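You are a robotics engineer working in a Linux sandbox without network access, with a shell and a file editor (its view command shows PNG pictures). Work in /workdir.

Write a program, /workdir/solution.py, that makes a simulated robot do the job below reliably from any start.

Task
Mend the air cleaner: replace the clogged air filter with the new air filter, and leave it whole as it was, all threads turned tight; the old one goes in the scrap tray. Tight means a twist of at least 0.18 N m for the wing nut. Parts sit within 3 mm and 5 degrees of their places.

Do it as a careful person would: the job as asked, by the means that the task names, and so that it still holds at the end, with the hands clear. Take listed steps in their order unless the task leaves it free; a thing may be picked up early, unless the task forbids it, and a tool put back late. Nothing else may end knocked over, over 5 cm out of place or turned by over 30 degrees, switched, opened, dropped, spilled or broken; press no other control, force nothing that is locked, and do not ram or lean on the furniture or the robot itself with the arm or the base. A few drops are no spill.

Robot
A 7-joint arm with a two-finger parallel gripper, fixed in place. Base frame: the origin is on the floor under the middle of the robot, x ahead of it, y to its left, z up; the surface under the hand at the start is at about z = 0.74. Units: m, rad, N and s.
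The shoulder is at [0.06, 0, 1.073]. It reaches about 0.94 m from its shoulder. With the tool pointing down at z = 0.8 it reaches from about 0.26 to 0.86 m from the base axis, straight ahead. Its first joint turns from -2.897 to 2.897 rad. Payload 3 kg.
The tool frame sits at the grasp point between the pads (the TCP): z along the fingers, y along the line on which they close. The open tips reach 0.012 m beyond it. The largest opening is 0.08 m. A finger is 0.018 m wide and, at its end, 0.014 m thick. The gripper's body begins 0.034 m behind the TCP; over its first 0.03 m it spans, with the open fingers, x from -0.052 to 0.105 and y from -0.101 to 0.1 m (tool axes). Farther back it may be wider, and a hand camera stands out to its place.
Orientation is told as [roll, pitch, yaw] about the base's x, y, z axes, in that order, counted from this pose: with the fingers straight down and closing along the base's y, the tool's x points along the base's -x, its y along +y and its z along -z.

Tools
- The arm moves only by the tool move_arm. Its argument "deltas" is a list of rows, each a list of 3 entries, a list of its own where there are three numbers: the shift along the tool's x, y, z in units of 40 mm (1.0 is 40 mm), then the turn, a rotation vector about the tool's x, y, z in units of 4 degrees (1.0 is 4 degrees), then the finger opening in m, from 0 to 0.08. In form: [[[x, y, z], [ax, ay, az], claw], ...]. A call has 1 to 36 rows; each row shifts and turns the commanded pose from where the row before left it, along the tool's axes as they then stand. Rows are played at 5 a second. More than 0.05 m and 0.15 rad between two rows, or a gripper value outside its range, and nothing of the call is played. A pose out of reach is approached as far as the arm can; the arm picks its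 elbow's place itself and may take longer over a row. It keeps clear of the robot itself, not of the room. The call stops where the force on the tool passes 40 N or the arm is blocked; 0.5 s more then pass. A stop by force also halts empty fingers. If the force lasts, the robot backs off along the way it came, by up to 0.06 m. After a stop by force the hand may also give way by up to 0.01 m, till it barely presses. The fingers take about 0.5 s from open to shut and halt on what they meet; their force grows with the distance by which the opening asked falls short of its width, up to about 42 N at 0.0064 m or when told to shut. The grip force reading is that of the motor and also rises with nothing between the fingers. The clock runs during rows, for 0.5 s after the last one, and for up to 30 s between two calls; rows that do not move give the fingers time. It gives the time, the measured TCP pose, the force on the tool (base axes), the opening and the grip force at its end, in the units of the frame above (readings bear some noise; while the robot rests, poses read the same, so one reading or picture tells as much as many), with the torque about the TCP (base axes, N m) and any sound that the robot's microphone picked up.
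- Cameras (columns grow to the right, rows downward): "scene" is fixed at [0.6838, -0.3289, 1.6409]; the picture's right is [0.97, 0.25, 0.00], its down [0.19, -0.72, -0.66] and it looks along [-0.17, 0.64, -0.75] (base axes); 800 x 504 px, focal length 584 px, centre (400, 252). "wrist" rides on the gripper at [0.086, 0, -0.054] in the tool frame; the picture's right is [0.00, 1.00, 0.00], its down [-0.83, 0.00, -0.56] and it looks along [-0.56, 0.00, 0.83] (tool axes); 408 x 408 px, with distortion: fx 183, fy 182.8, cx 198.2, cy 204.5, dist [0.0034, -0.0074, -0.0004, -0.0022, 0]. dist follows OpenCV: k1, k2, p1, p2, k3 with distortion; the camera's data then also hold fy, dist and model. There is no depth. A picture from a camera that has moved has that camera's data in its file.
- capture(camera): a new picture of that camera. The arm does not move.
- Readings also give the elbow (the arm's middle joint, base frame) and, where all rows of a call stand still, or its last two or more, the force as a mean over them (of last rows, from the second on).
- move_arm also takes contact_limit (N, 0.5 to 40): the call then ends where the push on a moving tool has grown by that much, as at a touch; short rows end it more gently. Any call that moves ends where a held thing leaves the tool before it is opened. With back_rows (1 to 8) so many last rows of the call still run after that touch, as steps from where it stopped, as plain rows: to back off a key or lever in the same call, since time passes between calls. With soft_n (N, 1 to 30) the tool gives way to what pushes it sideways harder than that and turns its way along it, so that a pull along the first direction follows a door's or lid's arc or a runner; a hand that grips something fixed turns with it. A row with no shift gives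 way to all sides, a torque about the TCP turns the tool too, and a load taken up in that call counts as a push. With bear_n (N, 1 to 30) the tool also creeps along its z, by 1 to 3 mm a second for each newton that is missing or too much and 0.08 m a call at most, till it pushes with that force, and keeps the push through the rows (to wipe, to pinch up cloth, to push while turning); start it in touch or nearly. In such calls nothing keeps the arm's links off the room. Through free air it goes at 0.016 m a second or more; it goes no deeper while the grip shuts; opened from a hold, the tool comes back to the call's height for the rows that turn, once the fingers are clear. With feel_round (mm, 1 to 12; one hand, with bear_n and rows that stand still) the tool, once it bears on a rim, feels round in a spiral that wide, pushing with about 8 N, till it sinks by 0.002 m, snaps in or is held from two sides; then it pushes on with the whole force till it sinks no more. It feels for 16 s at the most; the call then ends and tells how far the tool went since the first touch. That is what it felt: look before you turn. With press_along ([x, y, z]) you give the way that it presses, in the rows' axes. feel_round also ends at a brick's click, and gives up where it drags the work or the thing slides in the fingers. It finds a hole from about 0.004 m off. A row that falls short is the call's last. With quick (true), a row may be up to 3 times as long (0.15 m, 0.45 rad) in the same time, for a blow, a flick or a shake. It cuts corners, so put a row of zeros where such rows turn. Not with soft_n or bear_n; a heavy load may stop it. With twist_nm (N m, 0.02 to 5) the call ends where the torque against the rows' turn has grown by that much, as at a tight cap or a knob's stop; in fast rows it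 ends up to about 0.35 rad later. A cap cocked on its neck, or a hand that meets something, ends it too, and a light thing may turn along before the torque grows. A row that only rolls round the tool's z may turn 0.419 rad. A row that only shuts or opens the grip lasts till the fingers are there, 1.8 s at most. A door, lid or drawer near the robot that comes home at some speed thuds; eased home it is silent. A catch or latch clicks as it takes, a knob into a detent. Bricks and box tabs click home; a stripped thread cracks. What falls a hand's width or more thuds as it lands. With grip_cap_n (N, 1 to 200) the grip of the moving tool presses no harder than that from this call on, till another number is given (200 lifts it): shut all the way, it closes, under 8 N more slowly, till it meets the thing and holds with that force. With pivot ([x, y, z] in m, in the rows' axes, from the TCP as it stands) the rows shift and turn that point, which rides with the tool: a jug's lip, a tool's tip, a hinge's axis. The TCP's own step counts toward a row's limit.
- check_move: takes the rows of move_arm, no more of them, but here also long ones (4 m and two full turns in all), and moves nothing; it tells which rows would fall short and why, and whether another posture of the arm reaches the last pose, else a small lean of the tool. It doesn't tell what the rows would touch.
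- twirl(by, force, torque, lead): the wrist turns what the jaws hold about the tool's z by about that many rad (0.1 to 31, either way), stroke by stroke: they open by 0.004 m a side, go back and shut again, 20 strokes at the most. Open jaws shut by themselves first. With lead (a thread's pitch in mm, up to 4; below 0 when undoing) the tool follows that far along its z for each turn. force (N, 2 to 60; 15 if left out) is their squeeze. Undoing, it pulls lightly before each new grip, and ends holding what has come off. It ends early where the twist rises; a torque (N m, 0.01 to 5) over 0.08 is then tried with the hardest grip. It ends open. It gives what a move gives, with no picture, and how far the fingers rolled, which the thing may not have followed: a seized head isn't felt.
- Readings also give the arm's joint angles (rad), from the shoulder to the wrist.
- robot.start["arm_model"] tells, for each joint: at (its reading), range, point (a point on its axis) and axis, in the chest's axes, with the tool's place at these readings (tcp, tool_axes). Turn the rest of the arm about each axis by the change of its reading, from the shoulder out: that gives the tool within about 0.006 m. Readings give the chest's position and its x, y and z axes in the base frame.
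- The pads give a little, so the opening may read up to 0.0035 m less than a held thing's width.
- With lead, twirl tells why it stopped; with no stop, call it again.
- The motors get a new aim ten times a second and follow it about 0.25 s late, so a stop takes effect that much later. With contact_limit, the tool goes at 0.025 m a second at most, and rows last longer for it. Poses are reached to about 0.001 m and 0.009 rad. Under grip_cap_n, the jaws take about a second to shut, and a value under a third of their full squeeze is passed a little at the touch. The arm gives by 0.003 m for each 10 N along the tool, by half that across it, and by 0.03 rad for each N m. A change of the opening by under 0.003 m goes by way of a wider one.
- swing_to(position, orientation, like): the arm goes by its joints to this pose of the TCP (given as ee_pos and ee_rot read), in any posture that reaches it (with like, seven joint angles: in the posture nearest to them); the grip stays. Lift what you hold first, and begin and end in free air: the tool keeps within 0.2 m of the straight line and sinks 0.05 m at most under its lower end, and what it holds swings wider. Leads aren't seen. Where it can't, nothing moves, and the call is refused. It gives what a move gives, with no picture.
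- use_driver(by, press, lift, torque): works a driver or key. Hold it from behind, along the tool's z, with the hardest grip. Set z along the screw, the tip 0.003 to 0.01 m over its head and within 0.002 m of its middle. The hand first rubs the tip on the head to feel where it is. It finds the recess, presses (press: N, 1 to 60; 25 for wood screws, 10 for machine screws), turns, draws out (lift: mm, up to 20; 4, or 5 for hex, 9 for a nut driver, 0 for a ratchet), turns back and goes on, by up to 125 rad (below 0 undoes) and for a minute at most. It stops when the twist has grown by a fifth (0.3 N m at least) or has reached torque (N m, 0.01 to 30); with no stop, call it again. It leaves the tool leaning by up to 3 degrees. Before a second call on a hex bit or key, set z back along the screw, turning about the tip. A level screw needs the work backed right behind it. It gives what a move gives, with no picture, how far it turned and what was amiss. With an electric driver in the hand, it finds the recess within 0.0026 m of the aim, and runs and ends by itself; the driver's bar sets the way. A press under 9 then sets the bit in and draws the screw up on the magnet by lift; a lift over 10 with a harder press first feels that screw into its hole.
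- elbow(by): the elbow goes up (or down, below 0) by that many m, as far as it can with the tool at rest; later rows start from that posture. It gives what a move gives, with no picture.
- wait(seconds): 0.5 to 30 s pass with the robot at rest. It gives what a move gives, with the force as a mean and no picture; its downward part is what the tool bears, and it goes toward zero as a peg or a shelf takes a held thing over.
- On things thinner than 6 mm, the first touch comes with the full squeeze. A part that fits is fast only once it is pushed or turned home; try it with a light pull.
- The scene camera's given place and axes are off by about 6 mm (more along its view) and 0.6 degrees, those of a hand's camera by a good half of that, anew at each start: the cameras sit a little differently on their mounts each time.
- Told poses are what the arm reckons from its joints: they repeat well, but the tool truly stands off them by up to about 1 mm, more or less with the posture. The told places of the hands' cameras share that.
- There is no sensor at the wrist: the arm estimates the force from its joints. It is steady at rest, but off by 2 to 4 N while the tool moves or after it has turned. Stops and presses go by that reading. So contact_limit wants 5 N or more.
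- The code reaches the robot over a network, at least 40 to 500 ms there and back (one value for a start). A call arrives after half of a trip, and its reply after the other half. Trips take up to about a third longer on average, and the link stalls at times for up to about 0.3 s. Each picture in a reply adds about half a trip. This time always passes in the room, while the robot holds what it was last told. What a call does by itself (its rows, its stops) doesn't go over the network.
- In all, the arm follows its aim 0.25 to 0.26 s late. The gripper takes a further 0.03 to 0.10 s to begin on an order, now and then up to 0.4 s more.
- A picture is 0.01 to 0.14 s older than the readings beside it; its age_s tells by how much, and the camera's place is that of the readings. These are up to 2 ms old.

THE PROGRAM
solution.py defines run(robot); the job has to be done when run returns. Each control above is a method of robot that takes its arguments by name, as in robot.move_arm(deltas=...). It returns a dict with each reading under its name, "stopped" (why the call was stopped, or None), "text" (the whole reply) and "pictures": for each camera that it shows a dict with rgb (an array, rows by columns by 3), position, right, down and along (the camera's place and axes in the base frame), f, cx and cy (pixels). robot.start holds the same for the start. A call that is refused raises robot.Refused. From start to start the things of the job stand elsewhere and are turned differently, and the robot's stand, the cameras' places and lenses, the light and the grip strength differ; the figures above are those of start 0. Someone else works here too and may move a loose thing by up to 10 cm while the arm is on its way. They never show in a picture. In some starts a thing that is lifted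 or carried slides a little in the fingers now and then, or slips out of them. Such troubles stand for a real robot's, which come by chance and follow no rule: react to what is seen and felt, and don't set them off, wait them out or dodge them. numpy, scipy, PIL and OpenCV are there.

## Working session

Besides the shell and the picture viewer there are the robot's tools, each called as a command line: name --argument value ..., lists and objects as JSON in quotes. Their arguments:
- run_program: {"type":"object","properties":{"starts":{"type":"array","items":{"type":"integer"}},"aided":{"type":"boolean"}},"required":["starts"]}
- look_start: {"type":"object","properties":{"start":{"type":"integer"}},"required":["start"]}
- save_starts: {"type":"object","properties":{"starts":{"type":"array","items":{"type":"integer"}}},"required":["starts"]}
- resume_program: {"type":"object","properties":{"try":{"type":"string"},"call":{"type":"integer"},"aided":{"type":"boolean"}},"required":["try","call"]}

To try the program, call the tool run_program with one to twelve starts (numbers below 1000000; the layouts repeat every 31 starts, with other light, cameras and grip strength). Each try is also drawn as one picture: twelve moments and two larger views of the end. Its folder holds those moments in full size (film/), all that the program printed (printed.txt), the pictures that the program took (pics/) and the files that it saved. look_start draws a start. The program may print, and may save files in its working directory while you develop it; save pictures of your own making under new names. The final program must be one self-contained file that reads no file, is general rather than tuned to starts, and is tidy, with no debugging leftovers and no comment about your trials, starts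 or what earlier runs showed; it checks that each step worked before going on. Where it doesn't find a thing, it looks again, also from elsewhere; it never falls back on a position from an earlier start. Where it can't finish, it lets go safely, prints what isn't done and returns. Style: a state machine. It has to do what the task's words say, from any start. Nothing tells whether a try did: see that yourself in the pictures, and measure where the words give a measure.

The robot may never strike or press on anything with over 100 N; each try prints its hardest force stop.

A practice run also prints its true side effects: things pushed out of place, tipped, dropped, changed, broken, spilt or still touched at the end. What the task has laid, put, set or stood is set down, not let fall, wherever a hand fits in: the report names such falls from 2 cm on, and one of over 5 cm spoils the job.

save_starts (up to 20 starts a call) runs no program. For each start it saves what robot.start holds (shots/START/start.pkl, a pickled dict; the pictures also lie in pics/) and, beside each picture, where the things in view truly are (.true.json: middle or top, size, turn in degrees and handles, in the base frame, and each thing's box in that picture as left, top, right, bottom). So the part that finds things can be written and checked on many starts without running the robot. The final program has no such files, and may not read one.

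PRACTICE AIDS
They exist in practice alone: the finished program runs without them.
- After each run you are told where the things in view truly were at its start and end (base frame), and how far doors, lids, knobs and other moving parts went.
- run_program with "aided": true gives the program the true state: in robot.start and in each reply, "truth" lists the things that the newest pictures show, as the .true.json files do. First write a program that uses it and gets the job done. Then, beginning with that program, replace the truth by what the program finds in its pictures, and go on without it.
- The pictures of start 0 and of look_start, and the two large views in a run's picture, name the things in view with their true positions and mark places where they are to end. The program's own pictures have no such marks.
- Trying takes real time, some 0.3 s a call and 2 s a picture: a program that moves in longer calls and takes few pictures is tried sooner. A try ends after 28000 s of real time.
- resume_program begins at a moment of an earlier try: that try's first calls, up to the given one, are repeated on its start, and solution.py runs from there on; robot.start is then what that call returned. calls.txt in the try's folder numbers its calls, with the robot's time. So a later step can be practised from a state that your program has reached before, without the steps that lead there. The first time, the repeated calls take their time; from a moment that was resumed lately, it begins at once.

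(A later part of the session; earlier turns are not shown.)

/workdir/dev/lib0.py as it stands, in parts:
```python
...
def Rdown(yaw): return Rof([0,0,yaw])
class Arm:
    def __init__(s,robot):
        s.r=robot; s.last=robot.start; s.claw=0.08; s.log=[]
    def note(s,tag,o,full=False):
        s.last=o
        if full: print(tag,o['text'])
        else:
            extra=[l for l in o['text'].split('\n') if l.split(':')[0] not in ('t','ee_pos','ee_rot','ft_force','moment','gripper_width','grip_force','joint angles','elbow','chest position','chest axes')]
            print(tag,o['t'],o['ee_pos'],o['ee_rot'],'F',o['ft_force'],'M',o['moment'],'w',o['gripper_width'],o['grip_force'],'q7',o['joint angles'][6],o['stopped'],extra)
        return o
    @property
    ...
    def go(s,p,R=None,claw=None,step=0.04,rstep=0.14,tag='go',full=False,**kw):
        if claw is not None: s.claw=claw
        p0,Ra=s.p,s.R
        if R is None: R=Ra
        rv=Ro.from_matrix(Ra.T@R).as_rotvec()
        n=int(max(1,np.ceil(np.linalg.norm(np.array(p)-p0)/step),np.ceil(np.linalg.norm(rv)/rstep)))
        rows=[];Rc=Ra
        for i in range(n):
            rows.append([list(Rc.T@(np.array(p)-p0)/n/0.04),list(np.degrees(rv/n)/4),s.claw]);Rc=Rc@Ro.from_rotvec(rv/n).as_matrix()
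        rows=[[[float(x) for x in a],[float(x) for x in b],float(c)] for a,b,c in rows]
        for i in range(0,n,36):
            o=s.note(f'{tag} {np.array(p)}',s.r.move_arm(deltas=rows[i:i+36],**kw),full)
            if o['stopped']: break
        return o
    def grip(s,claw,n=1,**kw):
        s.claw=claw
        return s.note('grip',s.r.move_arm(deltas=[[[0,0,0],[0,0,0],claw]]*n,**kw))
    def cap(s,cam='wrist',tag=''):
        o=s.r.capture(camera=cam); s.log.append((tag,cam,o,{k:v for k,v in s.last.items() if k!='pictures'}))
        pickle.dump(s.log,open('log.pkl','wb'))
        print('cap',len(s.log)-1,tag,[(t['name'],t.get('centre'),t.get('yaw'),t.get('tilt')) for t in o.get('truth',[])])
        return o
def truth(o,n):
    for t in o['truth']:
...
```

View /workdir/dev/a.png

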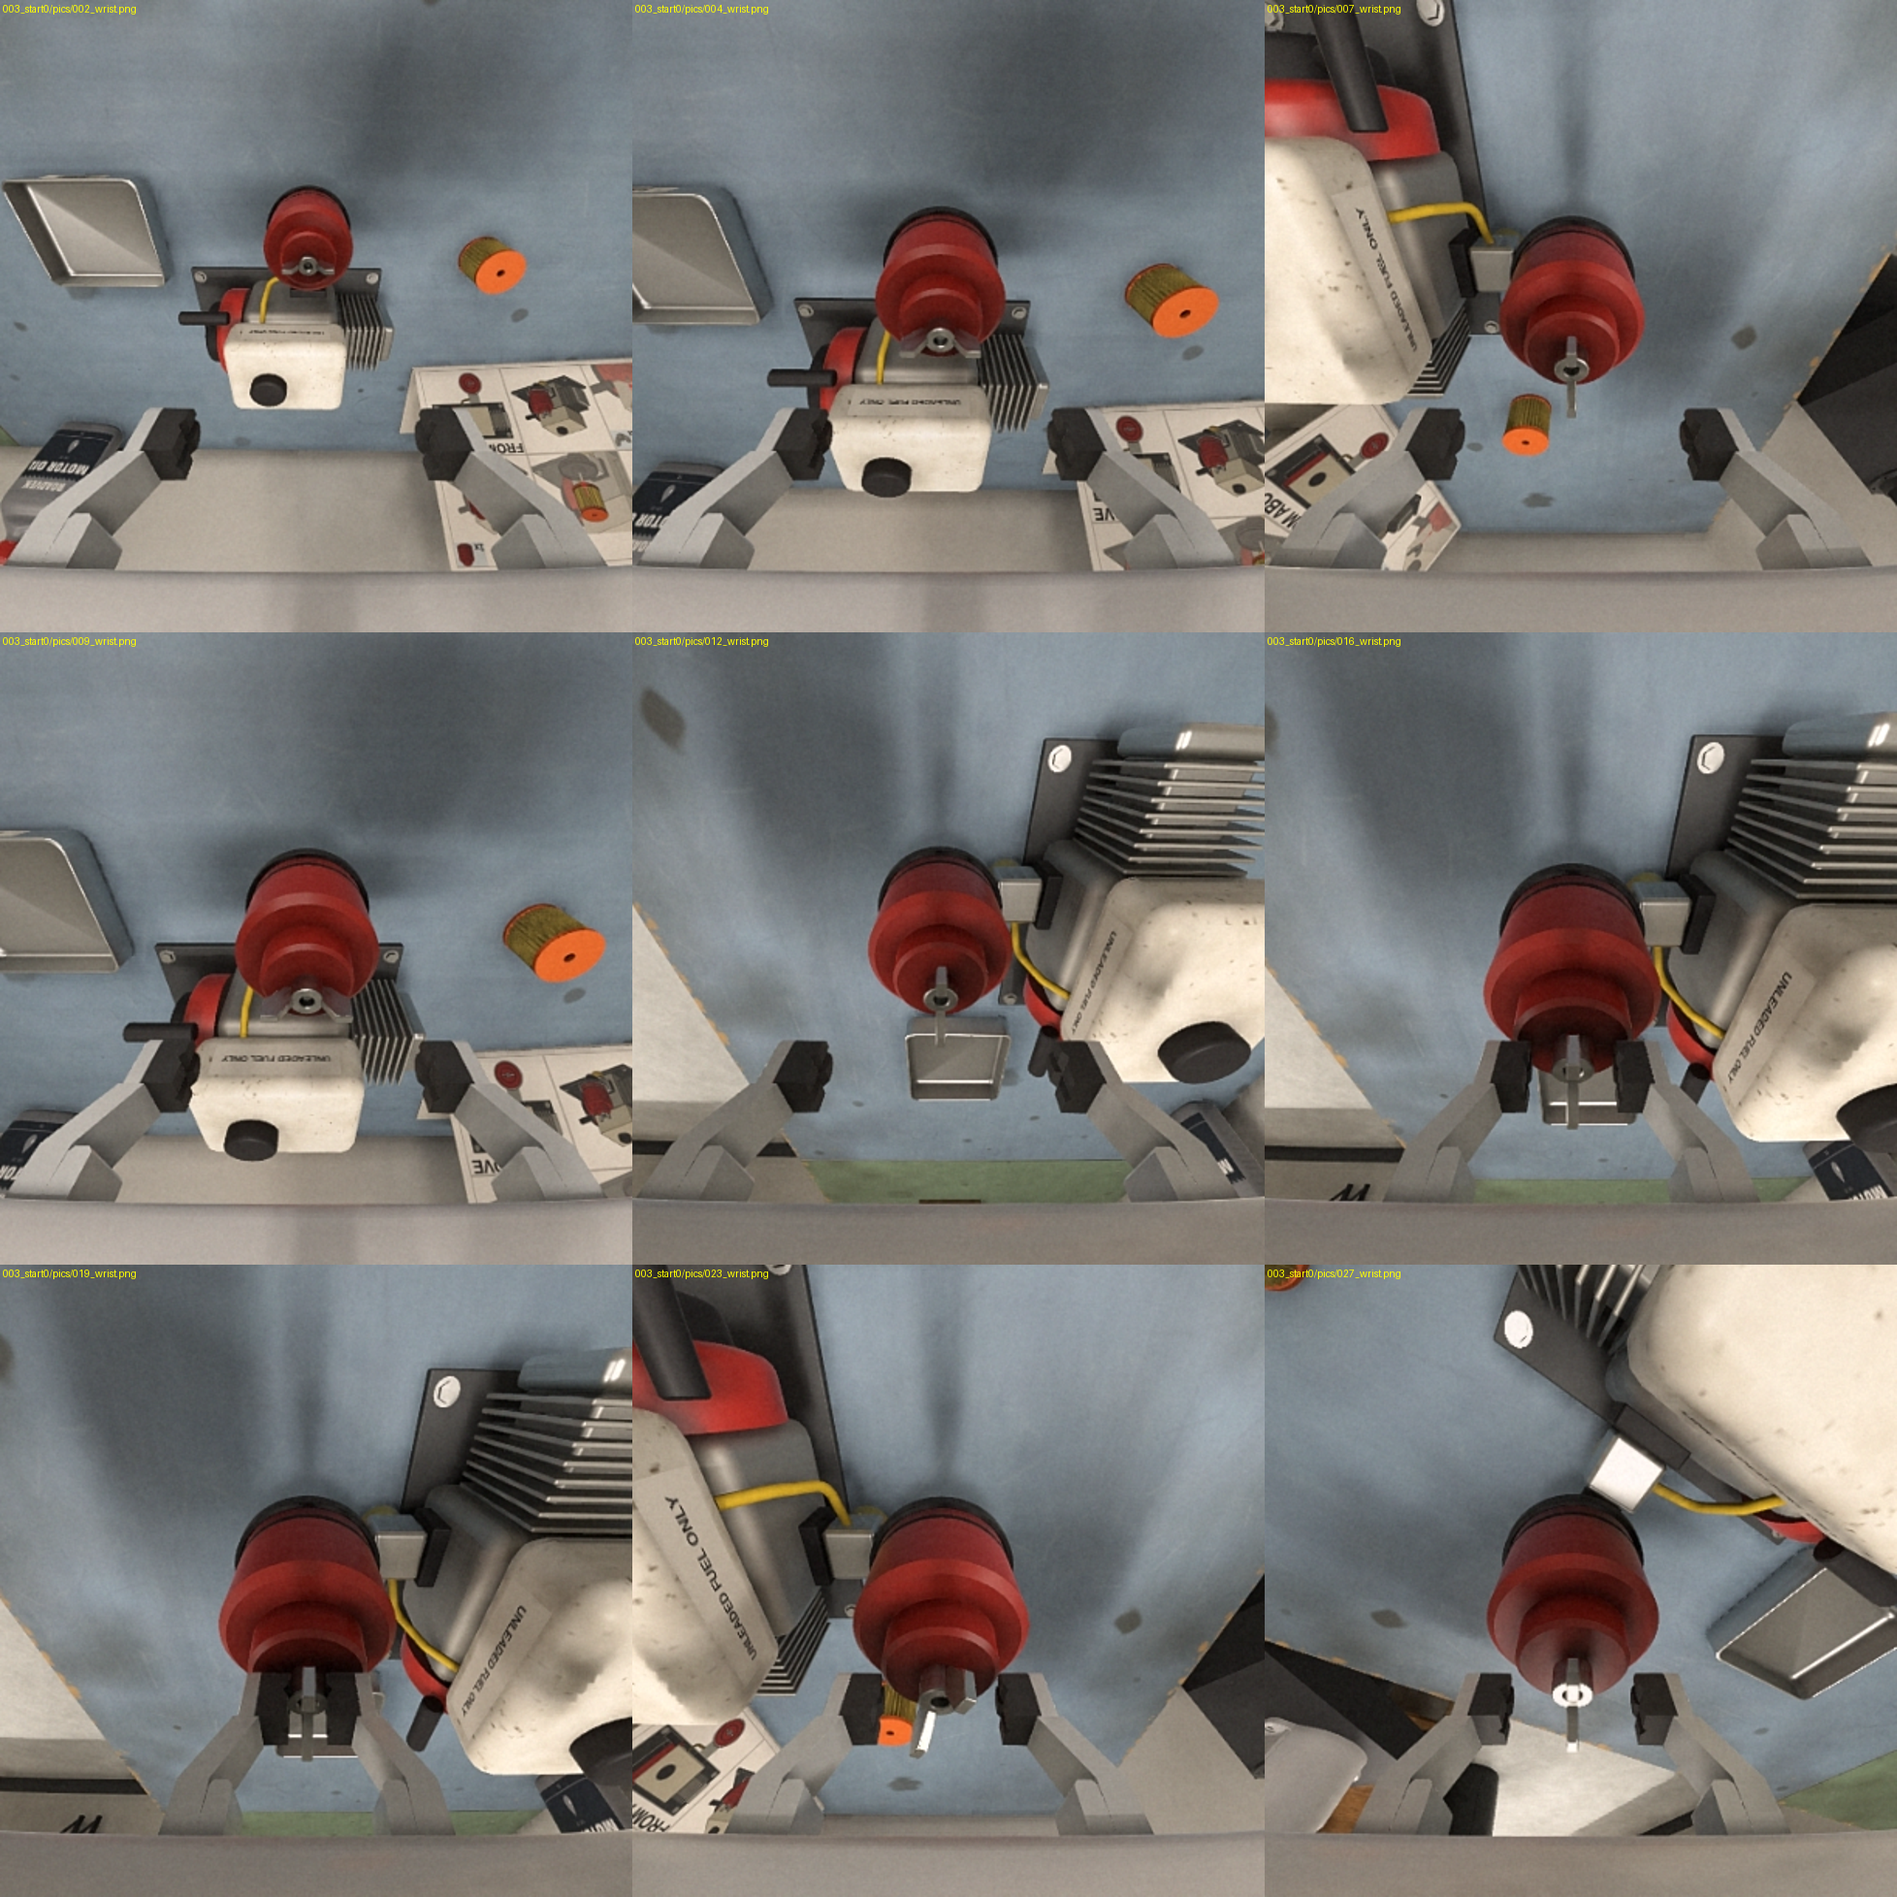

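```bash
cd /workdir; sed -i "s/'chest position','chest axes')/'chest position','chest axes',\"joints allow a turn about the tool's z of\")/" dev/lib0.py; cat dev/lib0.py > solution.py; cat >> solution.py <<'E'
def run(robot):
    a=Arm(robot); a.claw=0.04
    c=np.array([0.541,0.276]); yaw=np.radians(-45)
    E=Ro.from_euler('z',yaw).as_matrix()[:2,:2]
    a.go([*c,0.9085],Rdown(-1.82))
    a.grip(0,grip_cap_n=30); a.grip(0,3)
    for i in range(4):
        a.go(a.p+[0,0,0.001]); a.cap()
    if a.last['ft_force'][2]<-8: return
    a.go([*c,0.93],step=0.005,contact_limit=8); a.cap(); a.cap('scene')
    a.go([*c,0.95],Rdown(3.0)); 
    a.go([*c,0.95],Rdown(yaw+np.pi/2)); a.cap()
    n=c+E@[0.08,-0.16]
    a.go([*n,0.95]); a.go([*n,0.77]); a.cap()
    a.go([*n,0.75],step=0.002,contact_limit=5); a.grip(0,3); a.cap()
    a.grip(0.04); a.cap()
    a.go([*n,0.80]); a.cap()
    a.go([*n,0.95],claw=0.08); a.cap(); a.cap('scene')
    a.go([*c,0.93]); a.cap()
    a.go([*c,0.888],step=0.01,contact_limit=8); a.cap()
    a.grip(0,grip_cap_n=30); a.grip(0,3); a.cap()
    a.go([*c,0.99],step=0.01); a.cap(); a.cap('scene')
    k=c+E@[-0.08,-0.16]
    a.go([*k,0.99]); a.cap(); a.cap('scene')
    a.go([*k,0.83]); a.go([*k,0.805],step=0.002,contact_limit=5); a.grip(0,3); a.grip(0.08); a.cap()
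    a.go([*k,0.87]); a.cap()
    a.go([*k,0.97]); a.cap()
    a.go([*c,0.97]); a.cap()
    a.go([*c,0.92]); a.cap(); a.cap('scene')
E
```

```text
(no output)
```

resume_program --try "003_start0" --call 22 --aided true

```text
start 0: the program ran to its end; ended at 139 s after 11 calls; force stops 0; side effects: af nut is still touched; picture: runs/004_start0/film.png
truly, at the start (base frame, m): new air filter middle [0.418, 0.479, 0.766], turned -134.0 degrees; air cleaner cover middle [0.541, 0.276, 0.853], turned -45.0 degrees; wing nut middle [0.541, 0.276, 0.902], turned -45.0 degrees; scrap top [0.742, 0.11, 0.744], turned -45.0 degrees; scrap tray middle [0.742, 0.11, 0.756], turned -45.0 degrees
truly, at the end (base frame, m): new air filter middle [0.418, 0.479, 0.766], turned -134.0 degrees; air cleaner cover middle [0.541, 0.276, 0.854], turned -45.0 degrees; wing nut middle [0.541, 0.276, 0.904], turned -104.0 degrees; scrap top [0.742, 0.11, 0.744], turned -45.0 degrees; scrap tray middle [0.742, 0.11, 0.756], turned -45.0 degrees
go [0.541  0.276  0.9085] 131.7 [0.5405, 0.2761, 0.9092] [0.0, -0.004, -1.821] F [0.8, -0.5, -3.5] M [-0.65, 0.13, 0.17] w 0.0405 0.0 q7 -3.613 None []
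grip 134.0 [0.5419, 0.2757, 0.909] [0.002, -0.002, -1.824] F [3.2, -1.8, -3.0] M [-0.61, 0.11, 0.12] w 0.0125 25.6 q7 -3.611 None ['mean force: [2.59, -1.1, -3.24]']
grip 135.2 [0.5419, 0.2757, 0.909] [0.002, -0.002, -1.824] F [2.7, -2.7, -2.2] M [-0.48, 0.16, 0.08] w 0.0125 25.5 q7 -3.609 None ['mean force: [2.7, -2.36, -2.37]']
go [0.5419 0.2757 0.91  ] 136.1 [0.542, 0.2756, 0.909] [0.002, -0.004, -1.824] F [2.6, -1.7, -2.0] M [-0.59, 0.07, 0.07] w 0.0125 25.5 q7 -3.592 None []
cap 0  [('new air filter', [0.418, 0.479, 0.766], -134.0, 0), ('air cleaner cover', [0.541, 0.276, 0.854], -45.0, 0), ('wing nut', [0.541, 0.276, 0.904], -104.0, 0), ('scrap', None, -45.0, None), ('scrap tray', [0.742, 0.11, 0.756], -45.0, 0)]
go [0.542  0.2756 0.91  ] 137.1 [0.542, 0.2756, 0.909] [0.002, -0.004, -1.824] F [3.1, -2.0, -3.7] M [-0.63, 0.13, 0.09] w 0.0125 25.1 q7 -3.578 None []
cap 1  [('new air filter', [0.418, 0.479, 0.766], -134.0, 0), ('air cleaner cover', [0.541, 0.276, 0.854], -45.0, 0), ('wing nut', [0.541, 0.276, 0.904], -104.0, 0), ('scrap', None, -45.0, None), ('scrap tray', [0.742, 0.11, 0.756], -45.0, 0)]
go [0.542  0.2756 0.91  ] 138.1 [0.542, 0.2756, 0.909] [0.002, -0.004, -1.826] F [4.8, -0.1, -6.8] M [-0.81, 0.22, 0.18] w 0.0125 25.2 q7 -3.564 None []
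cap 2  [('new air filter', [0.418, 0.479, 0.766], -134.0, 0), ('air cleaner cover', [0.541, 0.276, 0.854], -45.0, 0), ('wing nut', [0.541, 0.276, 0.904], -104.0, 0), ('scrap', None, -45.0, None), ('scrap tray', [0.742, 0.11, 0.756], -45.0, 0)]
go [0.542  0.2756 0.91  ] 139.1 [0.542, 0.2755, 0.9091] [0.002, -0.004, -1.824] F [5.1, 0.3, -8.9] M [-0.8, 0.18, 0.18] w 0.0125 24.9 q7 -3.55 None []
cap 3  [('new air filter', [0.418, 0.479, 0.766], -134.0, 0), ('air cleaner cover', [0.541, 0.276, 0.854], -45.0, 0), ('wing nut', [0.541, 0.276, 0.904], -104.0, 0), ('scrap', None, -45.0, None), ('scrap tray', [0.742, 0.11, 0.756], -45.0, 0)]
```

```bash
cd /workdir; python3 - <<'E'
s=open('dev/lib0.py').read()
s=s.replace("s.claw=0.08; s.log=[]","s.claw=0.08; s.log=[]; s.sync()\n    def sync(s): s.cp,s.cR=s.p,s.R")
s=s.replace("p0,Ra=s.p,s.R","p0,Ra=s.cp,s.cR")
s=s.replace("            if o['stopped']: break\n        return o","            if o['stopped']: s.sync(); return o\n        s.cp,s.cR=np.array(p,float),R\n        return o\n    def roll(s,ang,dz=0,step=0.4,**kw):\n        n=int(np.ceil(abs(ang)/step))\n        o=s.note(f'roll {ang:.2f}',s.r.move_arm(deltas=[[[0,0,dz/n/0.04],[0,0,float(np.degrees(ang/n)/4)],s.claw]]*n,**kw))\n        s.cp=s.cp+s.cR[:,2]*dz; s.cR=s.cR@Ro.from_rotvec([0,0,ang]).as_matrix()\n        if o['stopped'] or 'bear_n' in kw: s.sync()\n        return o")
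s=s.replace("o['stopped'],extra)","o['stopped'],extra,[(t['centre'],t['yaw'],t['tilt'],t['foot_top_z']) for t in o.get('truth',[]) if t['name']==s.watch])")
s=s.replace("class Arm:\n","class Arm:\n    watch='wing nut'\n")
s=s.replace("for t in o.get('truth',[])])\n        return o\ndef","for t in o.get('truth',[]) if 'scrap' not in t['name']])\n        return o\ndef")
open('dev/lib0.py','w').write(s)
E
cat dev/lib0.py > solution.py; cat >> solution.py <<'E'
def run(robot):
    a=Arm(robot); a.claw=0.0
    c=np.array([0.5412,0.2760]); yaw=np.radians(-45)
    E=Ro.from_euler('z',yaw).as_matrix()[:2,:2]
    for i in range(16):
        a.grip(0,grip_cap_n=200)
        a.roll(-np.pi,-0.0005)
        p=a.cp.copy(); z=a.p[2]
        a.go(p+[0,0,0.003])
        if a.p[2]-z>0.002: break
        a.go(p)
        a.grip(0.05)
        a.roll(np.pi)
    else: return
    a.cap()
    if a.go([*c,0.93],step=0.005,contact_limit=8)['stopped']: return
    a.cap(); a.cap('scene')
    a.go([*c,0.95],Rdown(yaw+np.pi/2)); a.cap()
    n=c+E@[0.08,-0.16]
    a.go([*n,0.95]); a.go([*n,0.77]); a.cap()
    a.go([*n,0.75],step=0.002,contact_limit=5); a.grip(0,3); a.cap()
    a.grip(0.04); a.cap()
    a.go([*n,0.80]); a.cap()
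    a.go([*n,0.95],claw=0.08); a.cap(); a.cap('scene')
    a.watch='air cleaner cover'
    a.go([*c,0.93]); a.cap()
    a.go([*c,0.890],step=0.01,contact_limit=8); a.cap()
    a.grip(0,grip_cap_n=30); a.grip(0,3); a.cap()
    a.go([*c,0.99],step=0.01); a.cap(); a.cap('scene')
    k=c+E@[-0.08,-0.16]
    a.go([*k,0.99]); a.cap(); a.cap('scene')
    a.go([*k,0.83]); a.go([*k,0.805],step=0.002,contact_limit=5); a.grip(0,3); a.grip(0.08); a.cap()
    a.go([*k,0.87]); a.cap()
    a.go([*k,0.97]); a.cap()
    a.go([*c,0.97]); a.cap()
    a.go([*c,0.92]); a.cap(); print(a.cap('scene')['truth'])
E
```

```text
(no output)
```

resume_program --try "003_start0" --call 18 --aided true

```text
start 0: the program ran to its end; ended at 167 s after 121 calls; force stops 0; side effects: none; picture: runs/005_start0/film.png
truly, at the start (base frame, m): new air filter middle [0.418, 0.479, 0.766], turned -134.0 degrees; air cleaner cover middle [0.541, 0.276, 0.853], turned -45.0 degrees; wing nut middle [0.541, 0.276, 0.902], turned -45.0 degrees; scrap top [0.742, 0.11, 0.744], turned -45.0 degrees; scrap tray middle [0.742, 0.11, 0.756], turned -45.0 degrees
truly, at the end (base frame, m): new air filter middle [0.418, 0.479, 0.766], turned -134.0 degrees; air cleaner cover middle [0.371, 0.219, 0.778], turned -45.0 degrees; wing nut middle [0.483, 0.107, 0.75], turned 45.0 degrees; clogged air filter middle [0.541, 0.276, 0.841], turned -45.0 degrees; scrap top [0.742, 0.11, 0.744], turned -45.0 degrees; scrap tray middle [0.742, 0.11, 0.756], turned -45.0 degrees
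[('new air filter', [0.418, 0.479, 0.766], -134.0, 0), ('air cleaner cover', [0.371, 0.219, 0.778], -45.0, 0), ('wing nut', [0.483, 0.107, 0.75], 45.0, 0), ('clogged air filter', [0.541, 0.276, 0.841], -45.0, 0)]
go [0.3715 0.2194 0.97  ] 163.1 [0.3706, 0.2196, 0.97] [0.005, 0.0, 0.78] F [-0.5, -0.3, 1.2] M [-0.18, -0.03, -0.17] w 0.08 0.2 q7 -0.3 None [] [([0.371, 0.219, 0.778], -45.0, 0, [0.74, 0.817])]
cap 19  [('new air filter', [0.418, 0.479, 0.766], -134.0, 0), ('air cleaner cover', [0.371, 0.219, 0.778], -45.0, 0), ('wing nut', [0.483, 0.107, 0.75], 45.0, 0), ('clogged air filter', [0.541, 0.276, 0.841], -45.0, 0)]
go [0.5412 0.276  0.97  ] 165.1 [0.5409, 0.2766, 0.9689] [0.005, 0.002, 0.778] F [-0.1, 1.2, 2.6] M [-0.34, 0.04, -0.01] w 0.08 0.0 q7 -0.216 None [] [([0.371, 0.219, 0.778], -45.0, 0, [0.74, 0.817])]
cap 20  [('new air filter', [0.418, 0.479, 0.766], -134.0, 0), ('air cleaner cover', [0.371, 0.219, 0.778], -45.0, 0), ('wing nut', [0.483, 0.107, 0.75], 45.0, 0), ('clogged air filter', [0.541, 0.276, 0.841], -45.0, 0)]
go [0.5412 0.276  0.92  ] 166.3 [0.5414, 0.277, 0.9192] [0.005, 0.0, 0.778] F [0.5, 0.6, 3.7] M [-0.41, 0.21, 0.0] w 0.08 0.1 q7 -0.185 None [] [([0.371, 0.219, 0.778], -45.0, 0, [0.74, 0.817])]
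cap 21  [('new air filter', [0.418, 0.479, 0.766], -134.0, 0), ('air cleaner cover', [0.371, 0.219, 0.778], -45.0, 0), ('wing nut', [0.483, 0.107, 0.75], 45.0, 0), ('clogged air filter', [0.541, 0.276, 0.841], -45.0, 0)]
cap 22  [('new air filter', [0.418, 0.479, 0.766], -134.0, 0), ('air cleaner cover', [0.371, 0.219, 0.778], -45.0, 0), ('wing nut', [0.483, 0.107, 0.75], 45.0, 0), ('clogged air filter', [0.541, 0.276, 0.841], -45.0, 0)]
[{'name': 'new air filter', 'centre': [0.418, 0.479, 0.766], 'size': [0.056, 0.056, 0.052], 'yaw': -134.0, 'tilt': 0, 'foot_top_z': [0.74, 0.792]}, {'name': 'air cleaner cover', 'centre': [0.371, 0.219, 0.778], 'size': [0.076, 0.074, 0.077], 'yaw': -45.0, 'tilt': 0, 'foot_top_z': [0.74, 0.817]}, {'name': 'wing nut', 'centre': [0.483, 0.107, 0.75], 'size': [0.038, 0.013, 0.021], 'yaw': 45.0, 'tilt': 0, 'foot_top_z': [0.74, 0.761]}, {'name': 'clogged air filter', 'centre': [0.541, 0.276, 0.841], 'size': [0.056, 0.056, 0.052], 'yaw': -45.0, 'tilt': 0, 'foot_top_z': [0.815, 0.867]}, {'name': 'scrap', 'top': [0.742, 0.11, 0.744], 'size': [0.144, 0.124], 'yaw': -45.0}, {'name': 'scrap tray', 'centre': [0.742, 0.11, 0.756], 'size': [0.15, 0.13, 0.032], 'yaw': -45.0, 'tilt': 0, 'foot_top_z': [0.74, 0.772]}]
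```

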